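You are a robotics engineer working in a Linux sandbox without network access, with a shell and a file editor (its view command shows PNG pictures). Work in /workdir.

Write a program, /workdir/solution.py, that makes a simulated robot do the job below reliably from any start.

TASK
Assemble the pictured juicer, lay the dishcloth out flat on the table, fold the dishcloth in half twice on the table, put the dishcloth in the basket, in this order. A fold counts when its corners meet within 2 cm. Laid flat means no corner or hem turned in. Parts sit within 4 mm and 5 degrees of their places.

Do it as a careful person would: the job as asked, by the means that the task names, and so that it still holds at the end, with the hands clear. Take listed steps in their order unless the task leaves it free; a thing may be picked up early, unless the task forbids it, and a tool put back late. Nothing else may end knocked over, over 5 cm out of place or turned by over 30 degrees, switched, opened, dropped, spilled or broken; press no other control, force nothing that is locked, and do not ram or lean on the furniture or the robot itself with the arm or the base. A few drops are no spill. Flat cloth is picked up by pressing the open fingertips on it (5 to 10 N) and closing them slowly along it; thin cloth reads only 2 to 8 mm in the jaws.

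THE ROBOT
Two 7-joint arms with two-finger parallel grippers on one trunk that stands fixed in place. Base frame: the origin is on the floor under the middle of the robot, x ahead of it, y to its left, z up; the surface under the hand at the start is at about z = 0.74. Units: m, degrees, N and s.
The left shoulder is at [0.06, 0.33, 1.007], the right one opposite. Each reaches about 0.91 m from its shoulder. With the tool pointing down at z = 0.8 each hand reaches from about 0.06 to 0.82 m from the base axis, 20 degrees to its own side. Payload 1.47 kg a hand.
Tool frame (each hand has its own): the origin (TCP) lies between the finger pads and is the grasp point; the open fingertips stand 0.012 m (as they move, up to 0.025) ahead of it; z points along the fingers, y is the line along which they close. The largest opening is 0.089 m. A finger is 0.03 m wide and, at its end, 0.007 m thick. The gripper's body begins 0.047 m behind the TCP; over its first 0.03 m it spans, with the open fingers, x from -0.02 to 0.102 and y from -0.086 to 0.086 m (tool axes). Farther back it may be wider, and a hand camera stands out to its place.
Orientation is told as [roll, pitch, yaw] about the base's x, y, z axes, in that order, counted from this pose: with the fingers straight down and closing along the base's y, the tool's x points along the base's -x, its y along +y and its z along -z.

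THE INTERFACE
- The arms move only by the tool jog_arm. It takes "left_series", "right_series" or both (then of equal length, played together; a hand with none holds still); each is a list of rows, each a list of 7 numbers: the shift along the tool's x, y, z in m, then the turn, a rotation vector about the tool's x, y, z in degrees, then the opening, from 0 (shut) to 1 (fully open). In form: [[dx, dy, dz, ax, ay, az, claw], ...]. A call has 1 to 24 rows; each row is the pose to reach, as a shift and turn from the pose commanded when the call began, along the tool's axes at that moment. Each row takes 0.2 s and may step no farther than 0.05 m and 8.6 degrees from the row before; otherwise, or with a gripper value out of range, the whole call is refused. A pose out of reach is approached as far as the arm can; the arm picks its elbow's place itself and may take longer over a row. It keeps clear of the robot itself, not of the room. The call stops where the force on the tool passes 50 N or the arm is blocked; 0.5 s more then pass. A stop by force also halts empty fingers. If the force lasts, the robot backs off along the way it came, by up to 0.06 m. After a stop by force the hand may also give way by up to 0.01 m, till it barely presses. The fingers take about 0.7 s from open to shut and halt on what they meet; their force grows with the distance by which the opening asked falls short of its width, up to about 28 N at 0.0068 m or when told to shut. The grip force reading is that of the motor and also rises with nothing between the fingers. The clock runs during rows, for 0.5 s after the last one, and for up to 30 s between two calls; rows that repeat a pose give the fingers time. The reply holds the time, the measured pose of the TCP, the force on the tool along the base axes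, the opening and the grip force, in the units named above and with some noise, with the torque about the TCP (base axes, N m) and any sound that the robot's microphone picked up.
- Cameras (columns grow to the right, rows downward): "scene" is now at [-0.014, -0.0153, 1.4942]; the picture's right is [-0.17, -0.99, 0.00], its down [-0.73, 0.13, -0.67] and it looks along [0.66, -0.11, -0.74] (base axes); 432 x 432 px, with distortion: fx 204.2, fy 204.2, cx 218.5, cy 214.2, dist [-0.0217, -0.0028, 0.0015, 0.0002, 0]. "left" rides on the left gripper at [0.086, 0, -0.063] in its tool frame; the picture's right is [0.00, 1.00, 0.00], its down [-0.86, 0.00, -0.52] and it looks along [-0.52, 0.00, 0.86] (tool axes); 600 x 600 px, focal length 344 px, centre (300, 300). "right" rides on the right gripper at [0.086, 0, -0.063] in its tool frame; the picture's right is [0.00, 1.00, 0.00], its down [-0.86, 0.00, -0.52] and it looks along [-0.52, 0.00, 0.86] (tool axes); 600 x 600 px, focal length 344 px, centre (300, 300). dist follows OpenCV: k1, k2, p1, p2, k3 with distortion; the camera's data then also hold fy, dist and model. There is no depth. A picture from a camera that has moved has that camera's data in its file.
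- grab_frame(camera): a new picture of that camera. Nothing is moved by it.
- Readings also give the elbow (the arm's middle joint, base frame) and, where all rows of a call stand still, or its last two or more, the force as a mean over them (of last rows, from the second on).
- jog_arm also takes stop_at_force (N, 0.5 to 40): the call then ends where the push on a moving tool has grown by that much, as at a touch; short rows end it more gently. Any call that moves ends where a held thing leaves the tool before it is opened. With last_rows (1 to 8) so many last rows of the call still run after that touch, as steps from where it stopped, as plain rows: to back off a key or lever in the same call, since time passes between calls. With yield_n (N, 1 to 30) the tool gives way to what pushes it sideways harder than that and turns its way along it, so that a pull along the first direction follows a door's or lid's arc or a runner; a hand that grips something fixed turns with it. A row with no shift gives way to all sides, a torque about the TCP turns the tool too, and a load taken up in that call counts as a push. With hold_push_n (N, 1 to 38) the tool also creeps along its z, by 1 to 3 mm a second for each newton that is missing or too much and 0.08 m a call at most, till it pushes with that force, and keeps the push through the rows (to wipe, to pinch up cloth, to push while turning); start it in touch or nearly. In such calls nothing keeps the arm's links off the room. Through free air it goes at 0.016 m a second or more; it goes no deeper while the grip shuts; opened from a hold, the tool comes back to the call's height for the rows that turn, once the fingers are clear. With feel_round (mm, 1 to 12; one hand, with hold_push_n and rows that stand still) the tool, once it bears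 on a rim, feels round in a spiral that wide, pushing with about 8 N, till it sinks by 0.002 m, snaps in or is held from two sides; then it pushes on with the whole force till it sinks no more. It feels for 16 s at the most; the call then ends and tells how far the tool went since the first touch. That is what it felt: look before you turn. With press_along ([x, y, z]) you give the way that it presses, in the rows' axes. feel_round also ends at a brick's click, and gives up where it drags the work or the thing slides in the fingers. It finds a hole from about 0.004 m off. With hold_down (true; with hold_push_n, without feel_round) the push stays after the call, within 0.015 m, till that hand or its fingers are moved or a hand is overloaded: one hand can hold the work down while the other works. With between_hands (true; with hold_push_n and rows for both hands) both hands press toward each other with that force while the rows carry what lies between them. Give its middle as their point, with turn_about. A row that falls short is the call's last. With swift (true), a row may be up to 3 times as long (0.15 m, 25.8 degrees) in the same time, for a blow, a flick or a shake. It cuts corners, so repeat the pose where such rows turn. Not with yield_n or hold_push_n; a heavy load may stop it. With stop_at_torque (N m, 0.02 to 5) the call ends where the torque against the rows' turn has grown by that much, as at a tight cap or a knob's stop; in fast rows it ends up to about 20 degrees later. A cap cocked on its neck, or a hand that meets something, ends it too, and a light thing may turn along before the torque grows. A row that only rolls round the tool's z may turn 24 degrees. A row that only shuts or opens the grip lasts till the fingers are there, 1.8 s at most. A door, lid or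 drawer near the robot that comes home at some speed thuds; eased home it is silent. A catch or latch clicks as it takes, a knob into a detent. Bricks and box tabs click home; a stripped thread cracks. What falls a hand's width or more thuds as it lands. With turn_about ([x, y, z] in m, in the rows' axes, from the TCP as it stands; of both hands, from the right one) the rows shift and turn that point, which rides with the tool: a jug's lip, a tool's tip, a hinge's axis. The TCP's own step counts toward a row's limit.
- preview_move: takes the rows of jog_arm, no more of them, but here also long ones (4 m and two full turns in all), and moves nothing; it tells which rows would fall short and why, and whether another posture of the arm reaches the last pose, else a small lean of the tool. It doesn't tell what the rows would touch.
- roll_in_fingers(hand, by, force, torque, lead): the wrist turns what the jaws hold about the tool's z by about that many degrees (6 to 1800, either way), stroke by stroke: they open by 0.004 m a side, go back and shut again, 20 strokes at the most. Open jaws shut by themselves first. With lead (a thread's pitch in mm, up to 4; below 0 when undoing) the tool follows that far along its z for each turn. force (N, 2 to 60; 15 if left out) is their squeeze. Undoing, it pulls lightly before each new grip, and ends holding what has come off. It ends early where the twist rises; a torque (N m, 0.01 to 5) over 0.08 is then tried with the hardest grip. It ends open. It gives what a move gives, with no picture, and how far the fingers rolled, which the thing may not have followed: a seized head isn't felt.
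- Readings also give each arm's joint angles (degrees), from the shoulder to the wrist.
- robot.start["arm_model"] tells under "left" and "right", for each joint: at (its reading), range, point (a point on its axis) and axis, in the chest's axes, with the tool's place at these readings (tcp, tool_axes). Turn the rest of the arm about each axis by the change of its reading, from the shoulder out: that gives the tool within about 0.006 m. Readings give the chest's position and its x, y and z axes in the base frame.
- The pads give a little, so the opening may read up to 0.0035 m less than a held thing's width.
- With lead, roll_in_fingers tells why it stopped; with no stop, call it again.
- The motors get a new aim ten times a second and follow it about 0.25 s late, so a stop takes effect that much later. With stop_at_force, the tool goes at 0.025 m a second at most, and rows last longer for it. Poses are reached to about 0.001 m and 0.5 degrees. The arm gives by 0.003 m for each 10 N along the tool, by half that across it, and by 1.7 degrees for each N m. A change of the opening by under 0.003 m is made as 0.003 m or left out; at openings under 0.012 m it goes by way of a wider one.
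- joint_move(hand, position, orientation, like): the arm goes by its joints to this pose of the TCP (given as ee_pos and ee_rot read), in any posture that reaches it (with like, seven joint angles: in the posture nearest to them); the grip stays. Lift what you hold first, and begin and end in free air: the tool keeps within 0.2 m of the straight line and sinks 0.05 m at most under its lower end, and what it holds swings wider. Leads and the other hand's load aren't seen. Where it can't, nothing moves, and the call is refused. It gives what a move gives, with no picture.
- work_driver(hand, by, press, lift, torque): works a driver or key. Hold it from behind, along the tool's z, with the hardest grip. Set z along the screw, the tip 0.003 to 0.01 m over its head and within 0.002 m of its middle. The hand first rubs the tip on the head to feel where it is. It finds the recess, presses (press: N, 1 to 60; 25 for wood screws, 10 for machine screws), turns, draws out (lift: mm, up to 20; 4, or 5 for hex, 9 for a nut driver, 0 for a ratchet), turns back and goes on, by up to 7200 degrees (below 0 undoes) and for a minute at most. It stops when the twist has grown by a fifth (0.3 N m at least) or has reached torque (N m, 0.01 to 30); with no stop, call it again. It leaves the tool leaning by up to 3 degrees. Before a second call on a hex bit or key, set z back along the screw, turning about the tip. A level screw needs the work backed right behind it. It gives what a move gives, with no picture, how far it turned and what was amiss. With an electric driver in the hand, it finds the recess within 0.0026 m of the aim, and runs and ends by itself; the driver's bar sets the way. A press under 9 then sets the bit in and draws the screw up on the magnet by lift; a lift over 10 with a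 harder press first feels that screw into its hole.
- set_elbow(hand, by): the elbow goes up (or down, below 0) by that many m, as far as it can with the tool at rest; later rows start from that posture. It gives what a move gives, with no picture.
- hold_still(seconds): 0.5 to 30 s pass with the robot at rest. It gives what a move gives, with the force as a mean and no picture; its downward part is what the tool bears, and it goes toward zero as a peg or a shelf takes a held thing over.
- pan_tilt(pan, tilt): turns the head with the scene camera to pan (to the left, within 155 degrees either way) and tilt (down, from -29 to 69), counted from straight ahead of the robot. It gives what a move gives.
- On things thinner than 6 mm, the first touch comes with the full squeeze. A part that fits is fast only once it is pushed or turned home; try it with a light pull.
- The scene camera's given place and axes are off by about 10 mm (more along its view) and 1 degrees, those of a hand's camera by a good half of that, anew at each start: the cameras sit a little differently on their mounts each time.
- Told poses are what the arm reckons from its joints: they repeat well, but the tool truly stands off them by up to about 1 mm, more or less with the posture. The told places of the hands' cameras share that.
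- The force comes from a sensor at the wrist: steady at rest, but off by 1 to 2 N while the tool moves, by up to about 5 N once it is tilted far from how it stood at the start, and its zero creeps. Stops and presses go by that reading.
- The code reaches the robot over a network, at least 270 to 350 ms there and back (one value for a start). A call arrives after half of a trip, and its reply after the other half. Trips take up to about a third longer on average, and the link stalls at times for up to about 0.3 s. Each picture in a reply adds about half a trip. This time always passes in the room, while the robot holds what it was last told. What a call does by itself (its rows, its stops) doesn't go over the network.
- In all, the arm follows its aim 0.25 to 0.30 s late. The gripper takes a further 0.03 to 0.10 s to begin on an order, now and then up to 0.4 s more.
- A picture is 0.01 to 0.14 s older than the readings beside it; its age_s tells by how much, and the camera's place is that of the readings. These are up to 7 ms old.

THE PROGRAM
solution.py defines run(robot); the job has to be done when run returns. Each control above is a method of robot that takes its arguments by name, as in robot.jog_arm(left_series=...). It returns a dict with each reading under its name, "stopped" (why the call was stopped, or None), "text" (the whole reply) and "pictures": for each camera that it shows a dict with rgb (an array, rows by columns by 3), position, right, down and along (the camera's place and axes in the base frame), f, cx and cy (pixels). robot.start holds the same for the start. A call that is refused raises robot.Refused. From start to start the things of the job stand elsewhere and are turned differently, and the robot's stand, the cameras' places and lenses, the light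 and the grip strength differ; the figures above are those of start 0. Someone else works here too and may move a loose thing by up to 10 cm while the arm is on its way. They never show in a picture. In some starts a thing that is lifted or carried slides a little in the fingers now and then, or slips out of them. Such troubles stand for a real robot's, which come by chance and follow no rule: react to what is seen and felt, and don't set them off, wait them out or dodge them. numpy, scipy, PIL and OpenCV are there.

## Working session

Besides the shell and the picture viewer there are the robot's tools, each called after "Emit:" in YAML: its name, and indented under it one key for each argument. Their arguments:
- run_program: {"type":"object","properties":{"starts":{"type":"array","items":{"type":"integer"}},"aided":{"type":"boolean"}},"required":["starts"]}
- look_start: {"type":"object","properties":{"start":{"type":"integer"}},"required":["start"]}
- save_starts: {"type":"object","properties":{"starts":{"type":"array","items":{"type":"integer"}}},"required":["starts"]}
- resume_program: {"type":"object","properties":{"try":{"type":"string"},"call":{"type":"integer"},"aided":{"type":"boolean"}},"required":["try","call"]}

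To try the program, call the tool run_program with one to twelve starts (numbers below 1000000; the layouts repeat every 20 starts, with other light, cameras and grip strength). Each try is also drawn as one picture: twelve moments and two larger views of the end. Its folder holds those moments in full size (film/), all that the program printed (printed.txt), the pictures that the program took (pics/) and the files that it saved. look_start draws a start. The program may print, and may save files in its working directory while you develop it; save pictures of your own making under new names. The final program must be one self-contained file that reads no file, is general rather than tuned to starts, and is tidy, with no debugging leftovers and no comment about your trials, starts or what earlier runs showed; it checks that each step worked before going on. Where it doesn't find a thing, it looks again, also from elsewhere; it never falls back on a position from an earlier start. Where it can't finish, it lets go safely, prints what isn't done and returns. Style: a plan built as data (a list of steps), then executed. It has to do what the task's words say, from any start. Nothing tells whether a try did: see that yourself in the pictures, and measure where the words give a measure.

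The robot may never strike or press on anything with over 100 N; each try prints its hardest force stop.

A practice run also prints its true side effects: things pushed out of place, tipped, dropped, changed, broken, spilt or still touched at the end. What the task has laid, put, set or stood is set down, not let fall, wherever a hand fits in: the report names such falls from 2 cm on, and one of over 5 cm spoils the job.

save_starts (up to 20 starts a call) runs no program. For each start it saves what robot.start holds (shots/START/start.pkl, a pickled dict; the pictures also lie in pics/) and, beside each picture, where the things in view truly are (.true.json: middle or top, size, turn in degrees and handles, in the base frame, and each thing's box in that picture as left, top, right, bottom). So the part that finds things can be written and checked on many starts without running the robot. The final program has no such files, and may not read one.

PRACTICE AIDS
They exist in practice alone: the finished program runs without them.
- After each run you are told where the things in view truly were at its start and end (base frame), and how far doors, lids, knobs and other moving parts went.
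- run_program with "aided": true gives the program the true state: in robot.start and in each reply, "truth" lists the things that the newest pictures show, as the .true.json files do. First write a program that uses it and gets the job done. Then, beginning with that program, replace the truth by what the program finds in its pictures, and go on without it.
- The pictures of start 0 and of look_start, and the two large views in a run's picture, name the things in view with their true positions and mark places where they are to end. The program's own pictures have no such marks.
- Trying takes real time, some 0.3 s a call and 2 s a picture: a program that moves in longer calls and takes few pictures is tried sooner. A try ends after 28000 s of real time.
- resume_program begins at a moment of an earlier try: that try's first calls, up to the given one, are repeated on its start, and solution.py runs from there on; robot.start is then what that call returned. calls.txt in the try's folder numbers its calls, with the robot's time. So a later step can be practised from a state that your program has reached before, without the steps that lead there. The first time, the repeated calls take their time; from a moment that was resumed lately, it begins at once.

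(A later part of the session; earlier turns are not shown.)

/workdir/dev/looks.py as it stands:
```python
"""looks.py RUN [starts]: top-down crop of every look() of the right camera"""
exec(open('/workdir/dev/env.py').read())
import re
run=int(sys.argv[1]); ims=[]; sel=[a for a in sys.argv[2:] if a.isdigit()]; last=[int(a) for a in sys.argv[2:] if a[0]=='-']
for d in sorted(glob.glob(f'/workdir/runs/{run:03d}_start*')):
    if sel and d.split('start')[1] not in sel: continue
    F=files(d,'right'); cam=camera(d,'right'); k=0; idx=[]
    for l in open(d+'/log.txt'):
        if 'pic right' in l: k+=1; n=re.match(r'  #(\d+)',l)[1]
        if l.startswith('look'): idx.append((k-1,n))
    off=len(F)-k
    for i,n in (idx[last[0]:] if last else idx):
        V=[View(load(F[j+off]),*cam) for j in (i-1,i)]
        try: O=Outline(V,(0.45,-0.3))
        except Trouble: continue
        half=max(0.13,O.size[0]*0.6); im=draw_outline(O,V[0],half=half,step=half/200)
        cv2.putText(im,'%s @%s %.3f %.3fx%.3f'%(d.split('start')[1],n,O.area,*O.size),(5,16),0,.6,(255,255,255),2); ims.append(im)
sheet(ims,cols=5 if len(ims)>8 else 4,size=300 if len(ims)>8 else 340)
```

```bash
cd /workdir && sed -i "s/half=max(0.13,O.size\[0\]\*0.6)/half=max(0.13,np.ptp(O.points,axis=0).max()*0.62)/; s/'%s @%s %.3f %.3fx%.3f'%(d.split('start')\[1\],n,O.area,\*O.size)/'%s @%s %.2f'%(d.split('start')[1],n,O.openness)/" dev/looks.py && python3 dev/looks.py 56 106 115 && grep -h "^far\|^side\|^stretched\|^hung\|^pinched" runs/056_start106/log.txt | cut -c1-110
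```

```text
far 0 None
side 0.546 [ 0.3977 -0.2979] 0 [ 0.6087 -0.4233] 0 0.3959362216362663 False
pinched [('right', 0.0032)] ('CLOTH', [[0.585, -0.45, 0.756], [0.553, -0.567, 0.741], [0.348, -0.469, 0.741], 
pinched [('left', 0.0024)] ('CLOTH', [[0.585, -0.455, 0.774], [0.553, -0.568, 0.741], [0.348, -0.469, 0.741], 
hung 0.2134464831979167 0.53176085969507 ('CLOTH', [[0.559, -0.349, 1.135], [0.59, -0.349, 0.782], [0.33, -0.2
stretched 0.24409545400739038 1.5855870865987507 ('CLOTH', [[0.572, -0.356, 1.135], [0.6, -0.352, 0.781], [0.3
far 0 (([ 0.5405, -0.2604]), ([ 0.5445, -0.5235]), (0.7741137170783142), True)
pinched [('right', 0.0029)] ('CLOTH', [[0.538, -0.256, 0.749], [0.515, -0.55, 0.75], [0.267, -0.559, 0.714], [
pinched [('left', 0.0024)] ('CLOTH', [[0.521, -0.265, 0.773], [0.515, -0.55, 0.75], [0.267, -0.558, 0.712], [0
hung 0.21938505225731925 0.2712038568130932 ('CLOTH', [[0.456, -0.158, 1.156], [0.477, -0.435, 1.13], [0.468, 
stretched 0.23872842406530442 2.431510032037731 ('CLOTH', [[0.456, -0.148, 1.157], [0.479, -0.443, 1.129], [0.
far 0 (([ 0.5715, -0.2411]), ([ 0.5926, -0.5335]), (0.6258132825028075), True)
pinched [('right', 0.0024)] ('CLOTH', [[0.3, -0.279, 0.741], [0.304, -0.574, 0.747], [0.573, -0.57, 0.751], [0
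pinched [('left', 0.0029)] ('CLOTH', [[0.307, -0.275, 0.741], [0.301, -0.571, 0.746], [0.572, -0.57, 0.751], [
hung 0.23625662300750402 0.5086616155760022 ('CLOTH', [[0.46, -0.126, 0.88], [0.47, -0.445, 0.871], [0.488, -0
stretched 0.2572470106850494 2.4766095989692367 ('CLOTH', [[0.449, -0.123, 0.88], [0.474, -0.447, 0.87], [0.48
far 0 (([ 0.5536, -0.2369]), ([ 0.5831, -0.4702]), (0.6660431214309028), True)
pinched [('right', 0.0024)] ('CLOTH', [[0.552, -0.231, 0.748], [0.581, -0.512, 0.745], [0.303, -0.565, 0.742],
pinched [('left', 0.0029)] ('CLOTH', [[0.536, -0.238, 0.767], [0.582, -0.512, 0.745], [0.301, -0.563, 0.742], 
hung 0.19504842820076418 0.32214288437316446 ('CLOTH', [[0.45, -0.172, 1.149], [0.517, -0.427, 1.134], [0.446,
stretched 0.20976929861648477 2.093858958814369 ('CLOTH', [[0.449, -0.164, 1.149], [0.519, -0.434, 1.134], [0.
far 0 (([ 0.5795, -0.2812]), ([ 0.5915, -0.5369]), (0.7834699343151545), False)
side 0.531 [ 0.2894 -0.2304] 0 [ 0.2958 -0.5712] 0 0.5507873855050589 True
pinched [('right', 0.0019)] ('CLOTH', [[0.29, -0.279, 0.741], [0.333, -0.567, 0.77], [0.59, -0.57, 0.741], [0.
pinched [('left', 0.0024)] ('CLOTH', [[0.306, -0.259, 0.747], [0.333, -0.567, 0.77], [0.592, -0.566, 0.741], [
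hung 0.3 0.23210592111311953 ('CLOTH', [[0.447, -0.156, 1.138], [0.469, -0.447, 1.149], [0.473, -0.447, 0.852]
stretched 0.330199500380677 1.5639431806945754 ('CLOTH', [[0.446, -0.14, 1.138], [0.469, -0.462, 1.149], [0.47
far 0 (([ 0.5891, -0.2318]), ([ 0.5965, -0.493 ]), (0.6901165041327677), True)
pinched [('right', 0.0024)] ('CLOTH', [[0.296, -0.242, 0.741], [0.309, -0.541, 0.745], [0.581, -0.53, 0.749], 
far 0 (([ 0.5915, -0.2377]), ([ 0.5753, -0.4848]), (0.6421437338849778), False)
side 0.205 [ 0.3014 -0.2826] 1 [ 0.3075 -0.5437] 0 1.0 True
pinched [('right', 0.0024)] ('CLOTH', [[0.294, -0.251, 0.741], [0.346, -0.529, 0.773], [0.599, -0.533, 0.741],
pinched [('left', 0.0019)] ('CLOTH', [[0.292, -0.258, 0.743], [0.346, -0.529, 0.773], [0.599, -0.533, 0.745], 
hung 0.23195553478307074 0.23432766882196848 ('CLOTH', [[0.444, -0.217, 1.097], [0.468, -0.403, 1.152], [0.466
stretched 0.25574170650828465 1.3619599519791838 ('CLOTH', [[0.437, -0.204, 1.099], [0.468, -0.415, 1.152], [0
far 0 (([ 0.5814, -0.2413]), ([ 0.5915, -0.5669]), (0.5947703131773844), True)
pinched [('right', 0.0024)] ('CLOTH', [[0.312, -0.304, 0.741], [0.306, -0.581, 0.75], [0.565, -0.592, 0.748], 
far 0 (([ 0.5854, -0.2491]), ([ 0.5691, -0.5564]), (0.5576162642936452), False)
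side 0.313 [ 0.5737 -0.2138] 0 [ 0.5724 -0.5989] 0 0.4050729062027538 True
```

View /workdir/v/m.png

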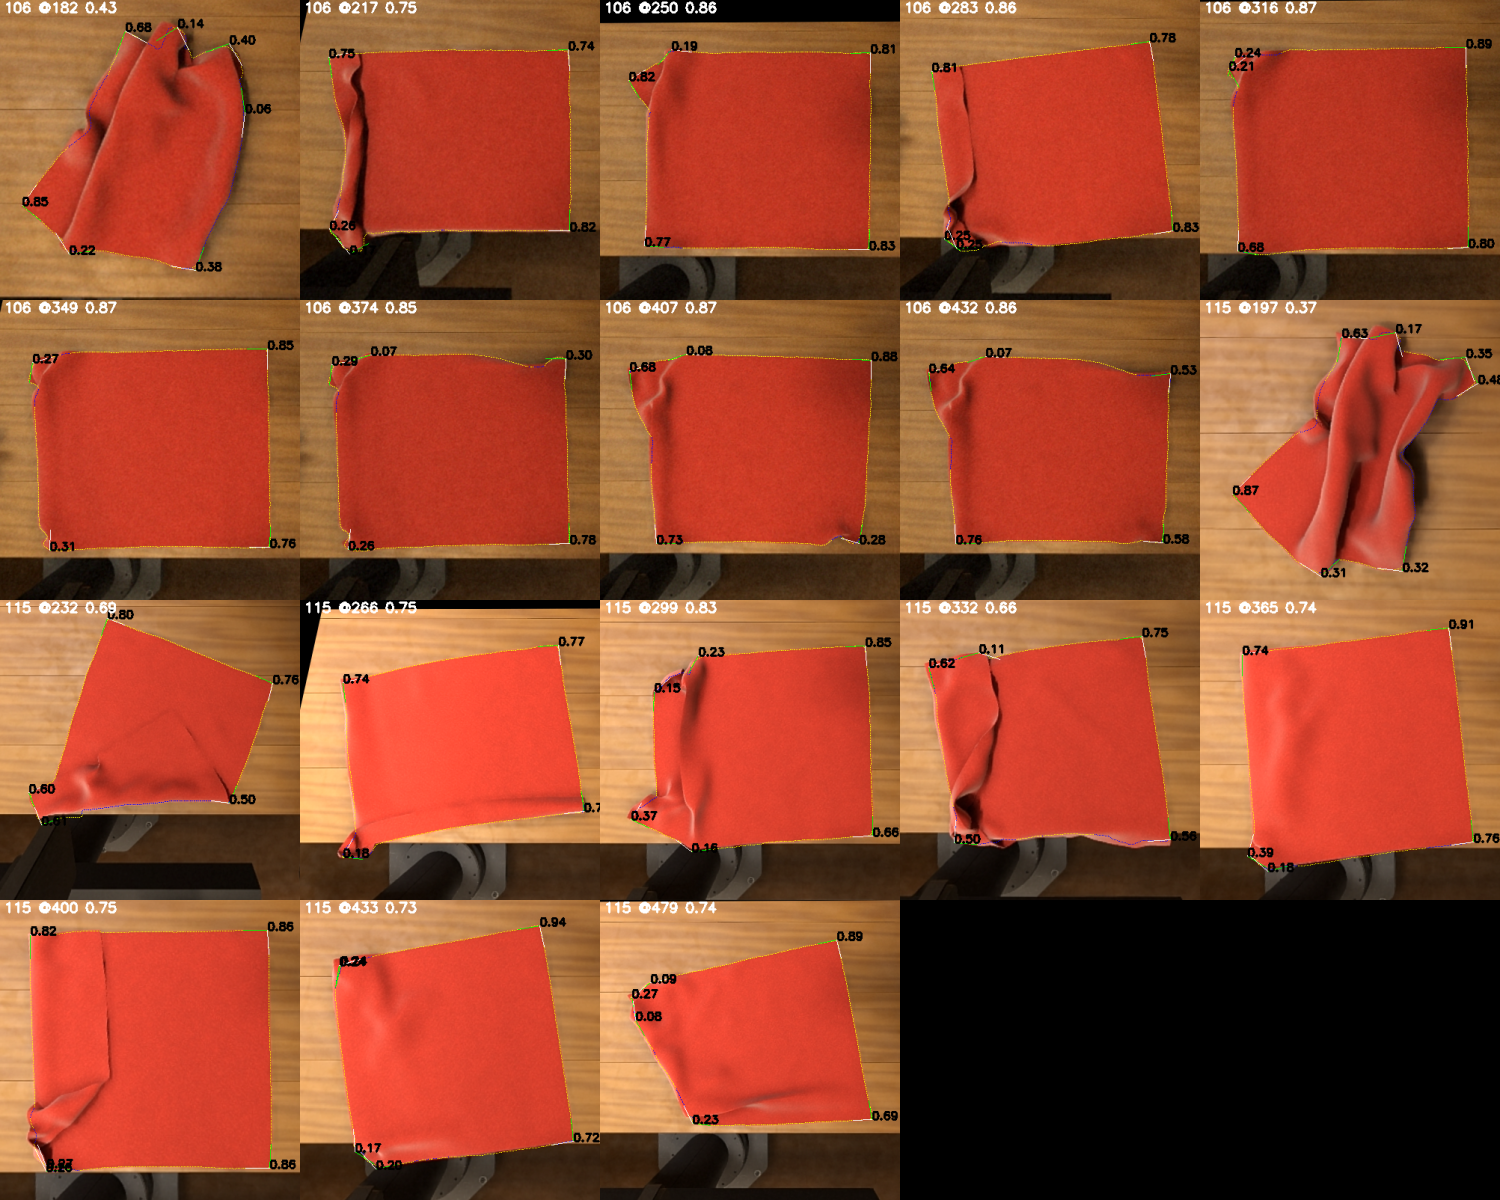

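```bash
cd /workdir; wc -l src/*.py; cat src/a_base.py
```

```text
  522 src/a_base.py
  166 src/b_parts.py
  341 src/c_juicer.py
  268 src/d_outline.py
  648 src/e_cloth.py
   61 src/f_plan.py
 2006 total
"""Assemble the juicer, spread the dishcloth, fold it twice and lay it in the basket.

Lengths are in metres and angles in degrees, in the base frame.  A tool pose is the
vector [x, y, z, lean_x, lean_y, yaw]: the fingers point down, turned by yaw, and then
lean toward the level direction (lean_x, lean_y) by that vector's length.
"""
import itertools
import math
from contextlib import suppress
from dataclasses import dataclass, replace
from functools import cached_property, partial
from typing import Callable

import cv2
import numpy as np
from scipy.ndimage import gaussian_filter1d
from scipy.optimize import least_squares, minimize
from scipy.spatial.transform import Rotation

TABLE = 0.74
HIGH = 1.12
CLEAR = TABLE + 0.27
FULL_OPENING = 0.0888
FINGER_WIDTH = 0.03
HANDS = ("left", "right")
UP = np.array([0.0, 0.0, 1.0])
FINGERS_DOWN = np.diag([-1.0, 1.0, -1.0])
CAMERA_PLACE = np.array([0.086, 0.0, -0.063])
CAMERA_PITCH = 31.1
CAMERA_AXES = np.array([[0, -0.856, -0.517], [1, 0, 0], [0, -0.517, 0.856]])
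WRIST_REACH = (0.16, 0.637)
EXTRA_LEANS = sorted(range(-45, 64, 3), key=abs)


class Trouble(Exception):
    """A step has not worked."""


# ---------------------------------------------------------------- geometry

def length(vector):
    return float(np.linalg.norm(vector))


def unit(vector):
    return np.asarray(vector, float) / (length(vector) + 1e-12)


def toward(angle):
    return np.array([math.cos(math.radians(angle)), math.sin(math.radians(angle))])


def bearing(vector):
    return math.degrees(math.atan2(vector[1], vector[0]))


def across(vector):
    """A level vector turned to the left by a right angle."""
    return np.array([-vector[1], vector[0]])


def wrap(angle, span=360.0):
    return (angle + span / 2) % span - span / 2


def turn(vector):
    return Rotation.from_rotvec(np.radians(vector)).as_matrix()


def pose(xy, z, yaw, lean=(0.0, 0.0)):
    return np.array([xy[0], xy[1], z, lean[0], lean[1], yaw], float)


def shifted(start, xy=(0.0, 0.0), z=0.0):
    return start + pose(xy, z, 0.0)


def at_height(start, z):
    return shifted(start, z=z - start[2])


def axes_of(tool):
    """The tool's x, y and z as columns."""
    return turn([tool[4], -tool[3], 0.0]) @ turn(UP * tool[5]) @ FINGERS_DOWN


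def pose_of(position, axes):
    lean = unit(axes[:2, 2]) * math.degrees(math.acos(np.clip(-axes[2, 2], -1, 1)))
    upright = turn([-lean[1], lean[0], 0.0]) @ axes
    return pose(position, position[2], bearing(-upright[:, 0]), lean)


def tip_ahead(opening):
    """How far the fingertips stand ahead of the tool's origin."""
    return float(np.interp(opening, [0, 0.036, 0.058, 0.075, FULL_OPENING],
                           [0.0257, 0.025, 0.0215, 0.017, 0.012]))


def finger_points(opening):
    """Points on the outside of each finger, in the tool's axes."""
    return np.array([[(x * FINGER_WIDTH / 2, side * (opening / 2 + thick), tip_ahead(opening) - back)
                      for x in (-1, 0, 1)
                      for back, thick in ((0, 0), (0, 0.007), (0.02, 0.012), (0.04, 0.024), (0.059, 0.042),
                                          (0.059, 0))] for side in (-1, 1)])


def tips_at(xy, z, yaw, lean=(0.0, 0.0), opening=0.0):
    """The tool pose that puts the middle between the fingertips at this place."""
    tool = pose(xy, z, yaw, lean)
    tool[:3] -= tip_ahead(opening) * axes_of(tool)[:, 2]
    return tool


def viewpoint(target, distance, yaw, slant=0.0):
    """The tool pose whose camera looks at a point, this far slanted from the vertical."""
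    tool = pose(target, target[2], yaw, toward(yaw) * (slant - CAMERA_PITCH))
    tool[:3] -= axes_of(tool) @ (CAMERA_PLACE + distance * CAMERA_AXES[:, 2])
    return tool


# ---------------------------------------------------------------- pictures

def ramp(value, low, high):
    return np.clip((value - low) / (high - low), 0, 1)


class View:
    """A picture, with its camera's place corrected by the fitted mount."""

    def __init__(self, picture, mount=np.zeros(6), cast=(0.0, 0.0), opening=FULL_OPENING):
        told = np.column_stack([picture["right"], picture["down"], picture["along"]])
        self.place = picture["position"] + told @ mount[:3]
        self.axes = told @ turn(mount[3:])
        self.focal = np.array([picture["f"], picture.get("fy", picture["f"])])
        self.centre = np.array([picture["cx"], picture["cy"]]) - 0.5
        self.rgb = np.ascontiguousarray(picture["rgb"])
        self.cast = cast
        self.fingers = picture["position"] + (finger_points(opening) - CAMERA_PLACE) @ CAMERA_AXES @ told.T
        if picture.get("dist") is not None:
            lens = np.diag([*self.focal, 1.0])
            lens[:2, 2] = self.centre
            self.rgb = cv2.undistort(self.rgb, lens, np.array(picture["dist"], float))

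    def pixels(self, points):
        seen = (points - self.place) @ self.axes
        return seen[..., :2] / np.maximum(seen[..., 2:], 1e-3) * self.focal + self.centre

    def rays(self, pixels):
        flat = (np.asarray(pixels, float) - self.centre) / self.focal
        return np.concatenate([flat, np.ones_like(flat[..., :1])], -1) @ self.axes.T

    def sample(self, image, points):
        """The values of an image of this view where the points appear, zero outside."""
        pixels = self.pixels(points).astype(np.float32)
        values = cv2.remap(image, pixels.reshape(-1, *pixels.shape[-2:]), None, cv2.INTER_LINEAR)
        return values.reshape(pixels.shape[:-1] + image.shape[2:])

    @cached_property
    def light(self):
        return np.log(cv2.GaussianBlur(self.rgb.astype(np.float32), (0, 0), 0.8) + 6)

    @cached_property
    def edges(self):
        return edge_field(self.light, 0.04)

    @cached_property
    def unhidden(self):
        """One where the room shows, zero on the fingers and the gripper's body."""
        hidden = np.zeros(self.rgb.shape[:2], np.float32)
        hidden[-50:] = 1
        for finger in self.pixels(self.fingers).astype(np.int32):
            cv2.fillConvexPoly(hidden, cv2.convexHull(finger), 1)
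        return 1 - cv2.dilate(hidden, np.ones((25, 25)))

    @cached_property
    def tint(self):
        """Red over green and green over blue, as logarithms, without the colour cast."""
        red, green, blue = cv2.split(self.light)
        return red - green - self.cast[0], green - blue - self.cast[1]

    @cached_property
    def colours(self):
        """For each colour, how surely each pixel has it."""
        warm, gold = self.tint
        lit = ramp(self.light.max(2), 3.3, 3.7)
        ranges = {
            "green": ramp(warm, 0.05, -0.08) * ramp(gold, 0.2, 0.35),
            "yellow": ramp(warm, 0.0, 0.08) * ramp(gold - 1.43 * warm, 0.25, 0.5),
            "orange": ramp(warm, 0.5, 0.62) * ramp(gold - 0.5 * warm, -0.1, 0.05),
            "red": ramp(warm - gold, 0.1, 0.34),
            "wicker": ramp(gold - warm, 0.2, 0.36) * ramp(warm, 0.12, 0.22),
            "pale": ramp(np.hypot(warm - 0.08, gold - 0.14), 0.3, 0.2),
            "wood": ramp(np.hypot(warm - 0.4, gold - 0.57), 0.3, 0.2),
        }
        return {name: (share * lit).astype(np.float32) for name, share in ranges.items()}


def edge_field(light, faint):
    """Cosine and sine of twice the edges' normal angle, weighted by their distinctness."""
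    gx = cv2.Sobel(light, cv2.CV_32F, 1, 0, scale=0.125)
    gy = cv2.Sobel(light, cv2.CV_32F, 0, 1, scale=0.125)
    xx, yy, xy = (gx * gx).sum(2), (gy * gy).sum(2), (gx * gy).sum(2)
    size = np.sqrt(xx + yy) + 1e-6
    return np.dstack([xx - yy, 2 * xy]) / (size * (size + faint))[..., None]


def colour_cast(pictures):
    """How far the camera shifts the tint of the wooden top."""
    tints = np.concatenate([np.dstack(View(picture).tint)[:360:4, ::4].reshape(-1, 2) for picture in pictures])
    wood = tints[(tints[:, 0] > 0.18) & (tints[:, 0] < 0.6) & (tints[:, 1] > 0.32)]
    return tuple(float(shift) for shift in np.median(wood, 0) - (0.42, 0.6))


def fit_mount(pictures):
    """The shift and turn of a hand's camera that make the rays of common features meet."""
    views = [View(picture) for picture in pictures]
    sift, features = cv2.SIFT_create(nfeatures=1500, contrastThreshold=0.02), []
    for view in views:
        grey = cv2.cvtColor(view.rgb, cv2.COLOR_RGB2GRAY)
        lit = cv2.erode((cv2.blur(grey, (5, 5)) > 30).astype(np.uint8), np.ones((9, 9), np.uint8))
        keys, marks = sift.detectAndCompute(grey, lit)
        if len(keys) > 10:
            rays = view.rays(np.array([key.pt for key in keys]) - 0.25) @ view.axes
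            features.append((view, rays, np.sqrt(marks / marks.sum(1, keepdims=True))))
    pairs = [((a[0].place, b[0].place), (a[0].axes, b[0].axes), (a[1][m.queryIdx], b[1][m.trainIdx]))
             for a, b in itertools.combinations(features, 2)
             for m, second in cv2.BFMatcher().knnMatch(a[2], b[2], k=2)
             if m.distance < 0.8 * second.distance]
    if len(pairs) < 60:
        raise Trouble("the camera shows too little to be calibrated")
    places, axes, rays = (np.array(column) for column in zip(*pairs))

    def meet(mount):
        origin = places + axes @ mount[:3]
        way = np.einsum("npab,npb->npa", axes @ turn(mount[3:]), rays)
        base, normal = origin[:, 1] - origin[:, 0], np.cross(way[:, 0], way[:, 1])
        size = np.linalg.norm(normal, axis=1) + 1e-9
        depth = (np.cross(base, way[:, 1]) * normal).sum(1) / size ** 2
        return (base * normal).sum(1) / size, origin[:, 0, 2] + depth * way[:, 0, 2], size

    mount, spread = np.zeros(6), np.array([0.005] * 3 + [0.6] * 3)
    for gate in (0.025, 0.008, 0.003, 0.0015):
        miss, height, size = meet(mount)
        good = (abs(miss) < gate) & (height > TABLE - 0.04) & (height < TABLE + 0.3) & (size > 0.05)
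        mount = least_squares(lambda m: np.r_[meet(m)[0][good], 0.0005 * m / spread], mount,
                              loss="soft_l1", f_scale=gate / 4, x_scale=spread).x
    return mount


class Map:
    """A level grid of points; rows run along x and columns along y."""

    def __init__(self, centre, half, step):
        self.step = step
        self.origin = np.asarray(centre[:2], float) - half
        counts = np.ceil(2 * np.broadcast_to(half, 2) / step).astype(int) + 1
        self.xy = self.origin + step * np.moveaxis(np.indices(counts), 0, -1)

    def of(self, view, image, z):
        return view.sample(image, np.dstack([self.xy, np.full(self.xy.shape[:2], z)]))

    def peak(self, image):
        return self.xy[np.unravel_index(np.argmax(image), image.shape)]


# ---------------------------------------------------------------- the robot

class Arm:
    """The kinematics of one arm."""

    def __init__(self, start, hand):
        model = start["arm_model"][hand]
        chest, origin = np.array(start["chest axes"]).T, np.array(start["chest position"])
        self.sign = 1 if hand == "left" else -1
        self.angles = np.array(model["at"], float)
        self.low, self.high = np.array(model["range"], float).T
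        self.points = np.array(model["point"]) @ chest.T + origin
        self.hinges = np.array([unit(chest @ axis) for axis in model["axis"]])
        self.tcp = chest @ model["tcp"] + origin
        self.axes = Rotation.from_matrix(chest @ np.array(model["tool_axes"]).T).as_matrix()
        wrist = (self.tcp - self.points[5]) @ self.axes
        self.wrist_back, self.wrist_aside = wrist[2], length(wrist[:2])

    def heading(self, xy):
        return bearing(np.asarray(xy[:2]) - self.points[0, :2])

    def roll(self, tool):
        """How far the wrist is rolled from the middle of its range."""
        return wrap(tool[5] - self.heading(tool) - 180)

    def strain(self, tool):
        """By how much the wrist would be too far from the shoulder, or too near to it."""
        hand = (tool[:3] - self.points[0]) @ axes_of(tool)
        span = math.hypot(hand[2] - self.wrist_back, length(hand[:2]) - self.wrist_aside)
        return max(span - WRIST_REACH[1], WRIST_REACH[0] - span, 0.0)

    def leaning(self, xy, z, yaw, lean=(0.0, 0.0), opening=0.0):
        """The pose with the fingertips at a place, leaning as much more as the reach needs."""
        outward = toward(self.heading(xy))
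        tools = [tips_at(xy, z, yaw, lean + extra * outward, opening) for extra in EXTRA_LEANS]
        return min(tools, key=self.strain)

    def nearest(self, tool):
        """The pose itself, or the nearest one toward the shoulder that does not stretch the arm."""
        inward = -0.01 * toward(self.heading(tool))
        return min((shifted(tool, count * inward) for count in range(20)), key=self.strain)

    def arc(self, start, end):
        """Poses that lead round the shoulder from one pose to another."""
        shoulder, ends = self.points[0, :2], []
        for tool in (start, end):
            ends.append([length(tool[:2] - shoulder), self.heading(tool), *tool[2:5], self.roll(tool)])
        count = 1 + int(abs(ends[1][1] - ends[0][1]) / 25)
        return [pose(shoulder + radius * toward(heading), z, heading + 180 + roll, lean)
                for radius, heading, z, *lean, roll in np.linspace(*ends, count + 1)[1:]]

    def solve(self, tool, margin=2.0, elbow_out=0.0):
        """Joint angles for a pose with the elbow up and this far outward, or None if out of reach."""
        angles = np.array([-self.sign * self.heading(tool), 10, 0, 110, 0, 60,
                           np.clip(self.sign * self.roll(tool), -165, 165)], float)
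        angles += elbow_out * np.array([-300, 200, 350, 0, -200, 0, 0])
        wanted, outward = axes_of(tool), np.r_[toward(self.heading(tool) + 90 * self.sign), 0]
        for count in range(70):
            axes, shift, points, hinges = np.eye(3), np.zeros(3), [], []
            for point, hinge, step in zip(self.points, self.hinges,
                                          turn(self.hinges * (angles - self.angles)[:, None])):
                points.append(axes @ point + shift)
                hinges.append(axes @ hinge)
                axes = axes @ step
                shift = points[-1] - axes @ point
            tcp = axes @ self.tcp + shift
            twist = Rotation.from_matrix(wanted @ (axes @ self.axes).T).as_rotvec()
            miss = np.r_[tool[:3] - tcp, 0.3 * twist]
            if count > 12 and length(miss) < 5e-4:
                return angles
            jacobian = np.vstack([np.cross(hinges, tcp - np.array(points)).T, 0.3 * np.array(hinges).T])
            inverse = jacobian.T @ np.linalg.inv(jacobian @ jacobian.T + 4e-4 * np.eye(6))
            change = np.degrees(inverse @ miss)
            if count < 40:
                wish = -angles * [0, 0, 0.3, 0, 0.1, 0, 0]
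                if elbow_out:
                    sway = np.cross(hinges[:3], points[3] - np.array(points[:3])) @ outward
                    wish = np.r_[1500 * sway * (elbow_out - outward @ (points[3] - points[0])), np.zeros(4)]
                change += (np.eye(7) - inverse @ jacobian) @ wish
            change *= min(1, 17 / (abs(change).max() + 1e-9))
            angles = np.clip(angles + change, self.low + margin, self.high - margin)
        return None


class Body:
    """The robot, moved by poses in the base frame."""

    def __init__(self, robot):
        self.robot, self.reading = robot, robot.start
        self.arms = {hand: Arm(robot.start, hand) for hand in HANDS}
        self.opening = {hand: self.width(hand) for hand in HANDS}
        self.aim = {hand: self.tool(hand) for hand in HANDS}
        self.cameras = {}

    def tool(self, hand):
        """The measured pose, with its yaw counted along the wrist's range."""
        arm = self.arms[hand]
        axes = Rotation.from_euler("xyz", self.reading[hand + "_ee_rot"], degrees=True).as_matrix()
        tool = pose_of(np.array(self.reading[hand + "_ee_pos"], float), axes @ FINGERS_DOWN)
        rough = arm.heading(tool) + 180 + arm.sign * self.reading[hand + "_joint angles"][6]
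        tool[5] = rough + wrap(tool[5] - rough)
        return tool

    def width(self, hand):
        return self.reading[hand + "_grip_width"]

    def force(self, hand):
        return np.array(self.reading.get(hand + "_mean force", self.reading[hand + "_wrist_force"]))

    def heard_click(self):
        return any(sound in str(self.reading.get("heard")) for sound in ("snap", "click"))

    def reaches(self, hand, *tools):
        arm = self.arms[hand]
        return all(abs(arm.roll(tool)) < 165 and arm.solve(tool, 4.0) is not None for tool in tools)

    def rows(self, ways, step):
        """Cut the ways into rows that the hands play together."""
        rows = {hand: [np.r_[self.aim[hand], self.opening[hand]]] for hand in ways}
        for goals in zip(*ways.values()):
            spans = {}
            for hand, goal in zip(ways, goals):
                arm, last = self.arms[hand], rows[hand][-1]
                span = np.r_[goal, last[6]][:7] - last
                span[5] = wrap(span[5])
                if abs(span[5]) > 20:
                    span[5] = arm.heading(goal) + 180 + arm.roll(goal) - last[5]
                spans[hand] = span
            count = max(math.ceil(max(length(span[:3]) / step, (length(span[3:5]) + abs(span[5])) / 8.4, 1))
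                        for span in spans.values())
            for hand, span in spans.items():
                rows[hand] += list(np.linspace(rows[hand][-1], rows[hand][-1] + span, count + 1)[1:])
        return {hand: series[1:] for hand, series in rows.items()}

    def follow(self, ways, step=0.04, wait=0, **options):
        """Lead the hands through equally many poses each; tell whether they were stopped.

        A seventh number in a pose is the opening to reach with it.
        """
        rows = {hand: series + series[-1:] * wait for hand, series in self.rows(ways, step).items()}
        for first in range(0, max(map(len, rows.values())), 24):
            series = {}
            for hand in ways:
                base, axes = self.aim[hand], axes_of(self.aim[hand])
                series[hand + "_series"] = [
                    [*((row[:3] - base[:3]) @ axes).tolist(),
                     *Rotation.from_matrix(axes.T @ axes_of(row)).as_rotvec(degrees=True).tolist(),
                     float(np.clip(row[6] / FULL_OPENING, 0, 1))] for row in rows[hand][first:first + 24]]
            self.reading = self.robot.jog_arm(**series, **options)
            for hand in ways:
                self.note_end(hand, rows[hand][first:first + 24], options)
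            if self.halted():
                break
        return self.halted()

    def halted(self):
        return bool(self.reading["stopped"]) or "out of reach" in self.reading["text"]

    def note_end(self, hand, rows, options=()):
        """Keep track of the commanded pose, which the next call's rows count from."""
        tool, end = self.tool(hand), rows[-1].copy()
        if self.halted():
            way = np.array([np.r_[self.aim[hand], self.opening[hand]], *rows])
            way = np.linspace(way[:-1], way[1:], 50, axis=1).reshape(-1, 7)[::-1]
            end = way[np.argmin(np.linalg.norm((way[:, :6] - tool) * [1, 1, 1, 0.001, 0.001, 0.001], axis=1))]
        unloaded = tool[:3] - 0.0003 * self.force(hand) * (length(self.force(hand)) > 3)
        if "feel_round" in options:
            end[:3] = unloaded
        elif "hold_push_n" in options:
            along = axes_of(self.aim[hand]) @ options.get("press_along", UP)
            end[:3] += along * (along @ (unloaded - end[:3]))
        if length(end[:3] - unloaded) > 0.004 or length(end[3:6] - tool[3:]) > 3:
            end[:6] = np.r_[unloaded, tool[3:]]
        self.aim[hand], self.opening[hand] = end[:6], end[6]

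    def move(self, hand, *goals, **options):
        return self.follow({hand: goals}, **options)

    def settle(self, hand, goal):
        """Go to a pose in free air and take up what is left of the miss."""
        self.move(hand, goal, wait=1)
        for _ in range(2):
            miss = self.tool(hand)[:3] - goal[:3]
            if length(miss) < 0.0009:
                break
            self.aim[hand][:3] += 0.7 * miss
            self.move(hand, goal, wait=1)

    def grip(self, hand, opening, rows=1):
        openings = np.linspace(self.opening[hand], opening, rows + 1)[1:]
        self.move(hand, *(np.r_[self.aim[hand], each] for each in openings), wait=2)

    def rise(self, hand, z=HIGH):
        """Take a hand straight up; if it sticks while still low, try nearer to the table's middle."""
        for aside in (0.0, 0.04, 0.04):
            tool = shifted(self.aim[hand], (math.copysign(aside, 0.4 - self.aim[hand][0]), 0))
            if tool[2] < z - 0.01:
                self.move(hand, tool, *(self.arms[hand].nearest(at_height(tool, each))
                                        for each in (min(z, tool[2] + 0.05), z)))
            if self.aim[hand][2] > min(z, CLEAR) - 0.01:
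                return
        raise Trouble(f"the {hand} hand cannot rise")

    def swing(self, hand, goal, elbow_out=0.0):
        """Go by the joints, high above the table, into the posture with the elbow up."""
        self.rise(hand, min(HIGH, goal[2]))
        angles = self.arms[hand].solve(goal, elbow_out=elbow_out)
        if angles is None:
            raise Trouble(f"the {hand} hand cannot reach a pose")
        told = Rotation.from_matrix(axes_of(goal) @ FINGERS_DOWN).as_euler("xyz", degrees=True)
        try:
            self.reading = self.robot.joint_move(hand=hand, position=goal[:3].tolist(),
                                                 orientation=told.tolist(), like=angles.tolist())
        except self.robot.Refused:
            self.move(hand, goal)
        else:
            self.aim[hand] = self.tool(hand)
            self.note_end(hand, [np.r_[goal[:5], self.aim[hand][5] + wrap(goal[5] - self.aim[hand][5]),
                                       self.opening[hand]]])

    def travel(self, hand, goal, level, opening=None):
        """Take a hand to a pose by way of a height that clears what is in between."""
        arm = self.arms[hand]
        start, end = (arm.nearest(at_height(tool, max(level, tool[2]))) for tool in (self.aim[hand], goal))
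        way = [start, start] if self.aim[hand][2] < level - 0.005 else []
        way += arm.arc(start, end)
        way[-1] = np.r_[end, self.opening[hand] if opening is None else opening]
        if self.move(hand, *way, goal):
            self.swing(hand, arm.nearest(at_height(goal, max(goal[2], level + 0.08))))
            if self.move(hand, np.r_[goal, way[-1][6]]):
                raise Trouble(f"the {hand} hand is held up on its way")

    def park(self, hand):
        """Take a hand up, away from the other one and out to its own side."""
        arm = self.arms[hand]
        self.rise(hand)
        if length(self.aim["left"][:3] - self.aim["right"][:3]) < 0.45:
            self.move(hand, arm.nearest(shifted(self.aim[hand], (0, 0.15 * arm.sign))))
        self.swing(hand, pose((0.3, 0.55 * arm.sign), HIGH, 180))

    def picture(self, camera):
        return self.robot.grab_frame(camera=camera)["pictures"][camera]

    def look(self, hand):
        return View(self.picture(hand), *self.cameras[hand], self.width(hand))

    def survey(self, hand, viewpoints):
        """Pictures from several poses; the first survey also calibrates the camera."""
        pictures = []
        for tool in viewpoints:
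            self.swing(hand, tool)
            if self.opening[hand] < FULL_OPENING - 0.004:
                self.grip(hand, FULL_OPENING)
            pictures.append(self.picture(hand))
        if hand not in self.cameras:
            self.cameras[hand] = fit_mount(pictures), colour_cast(pictures)
        return [View(picture, *self.cameras[hand]) for picture in pictures]
```

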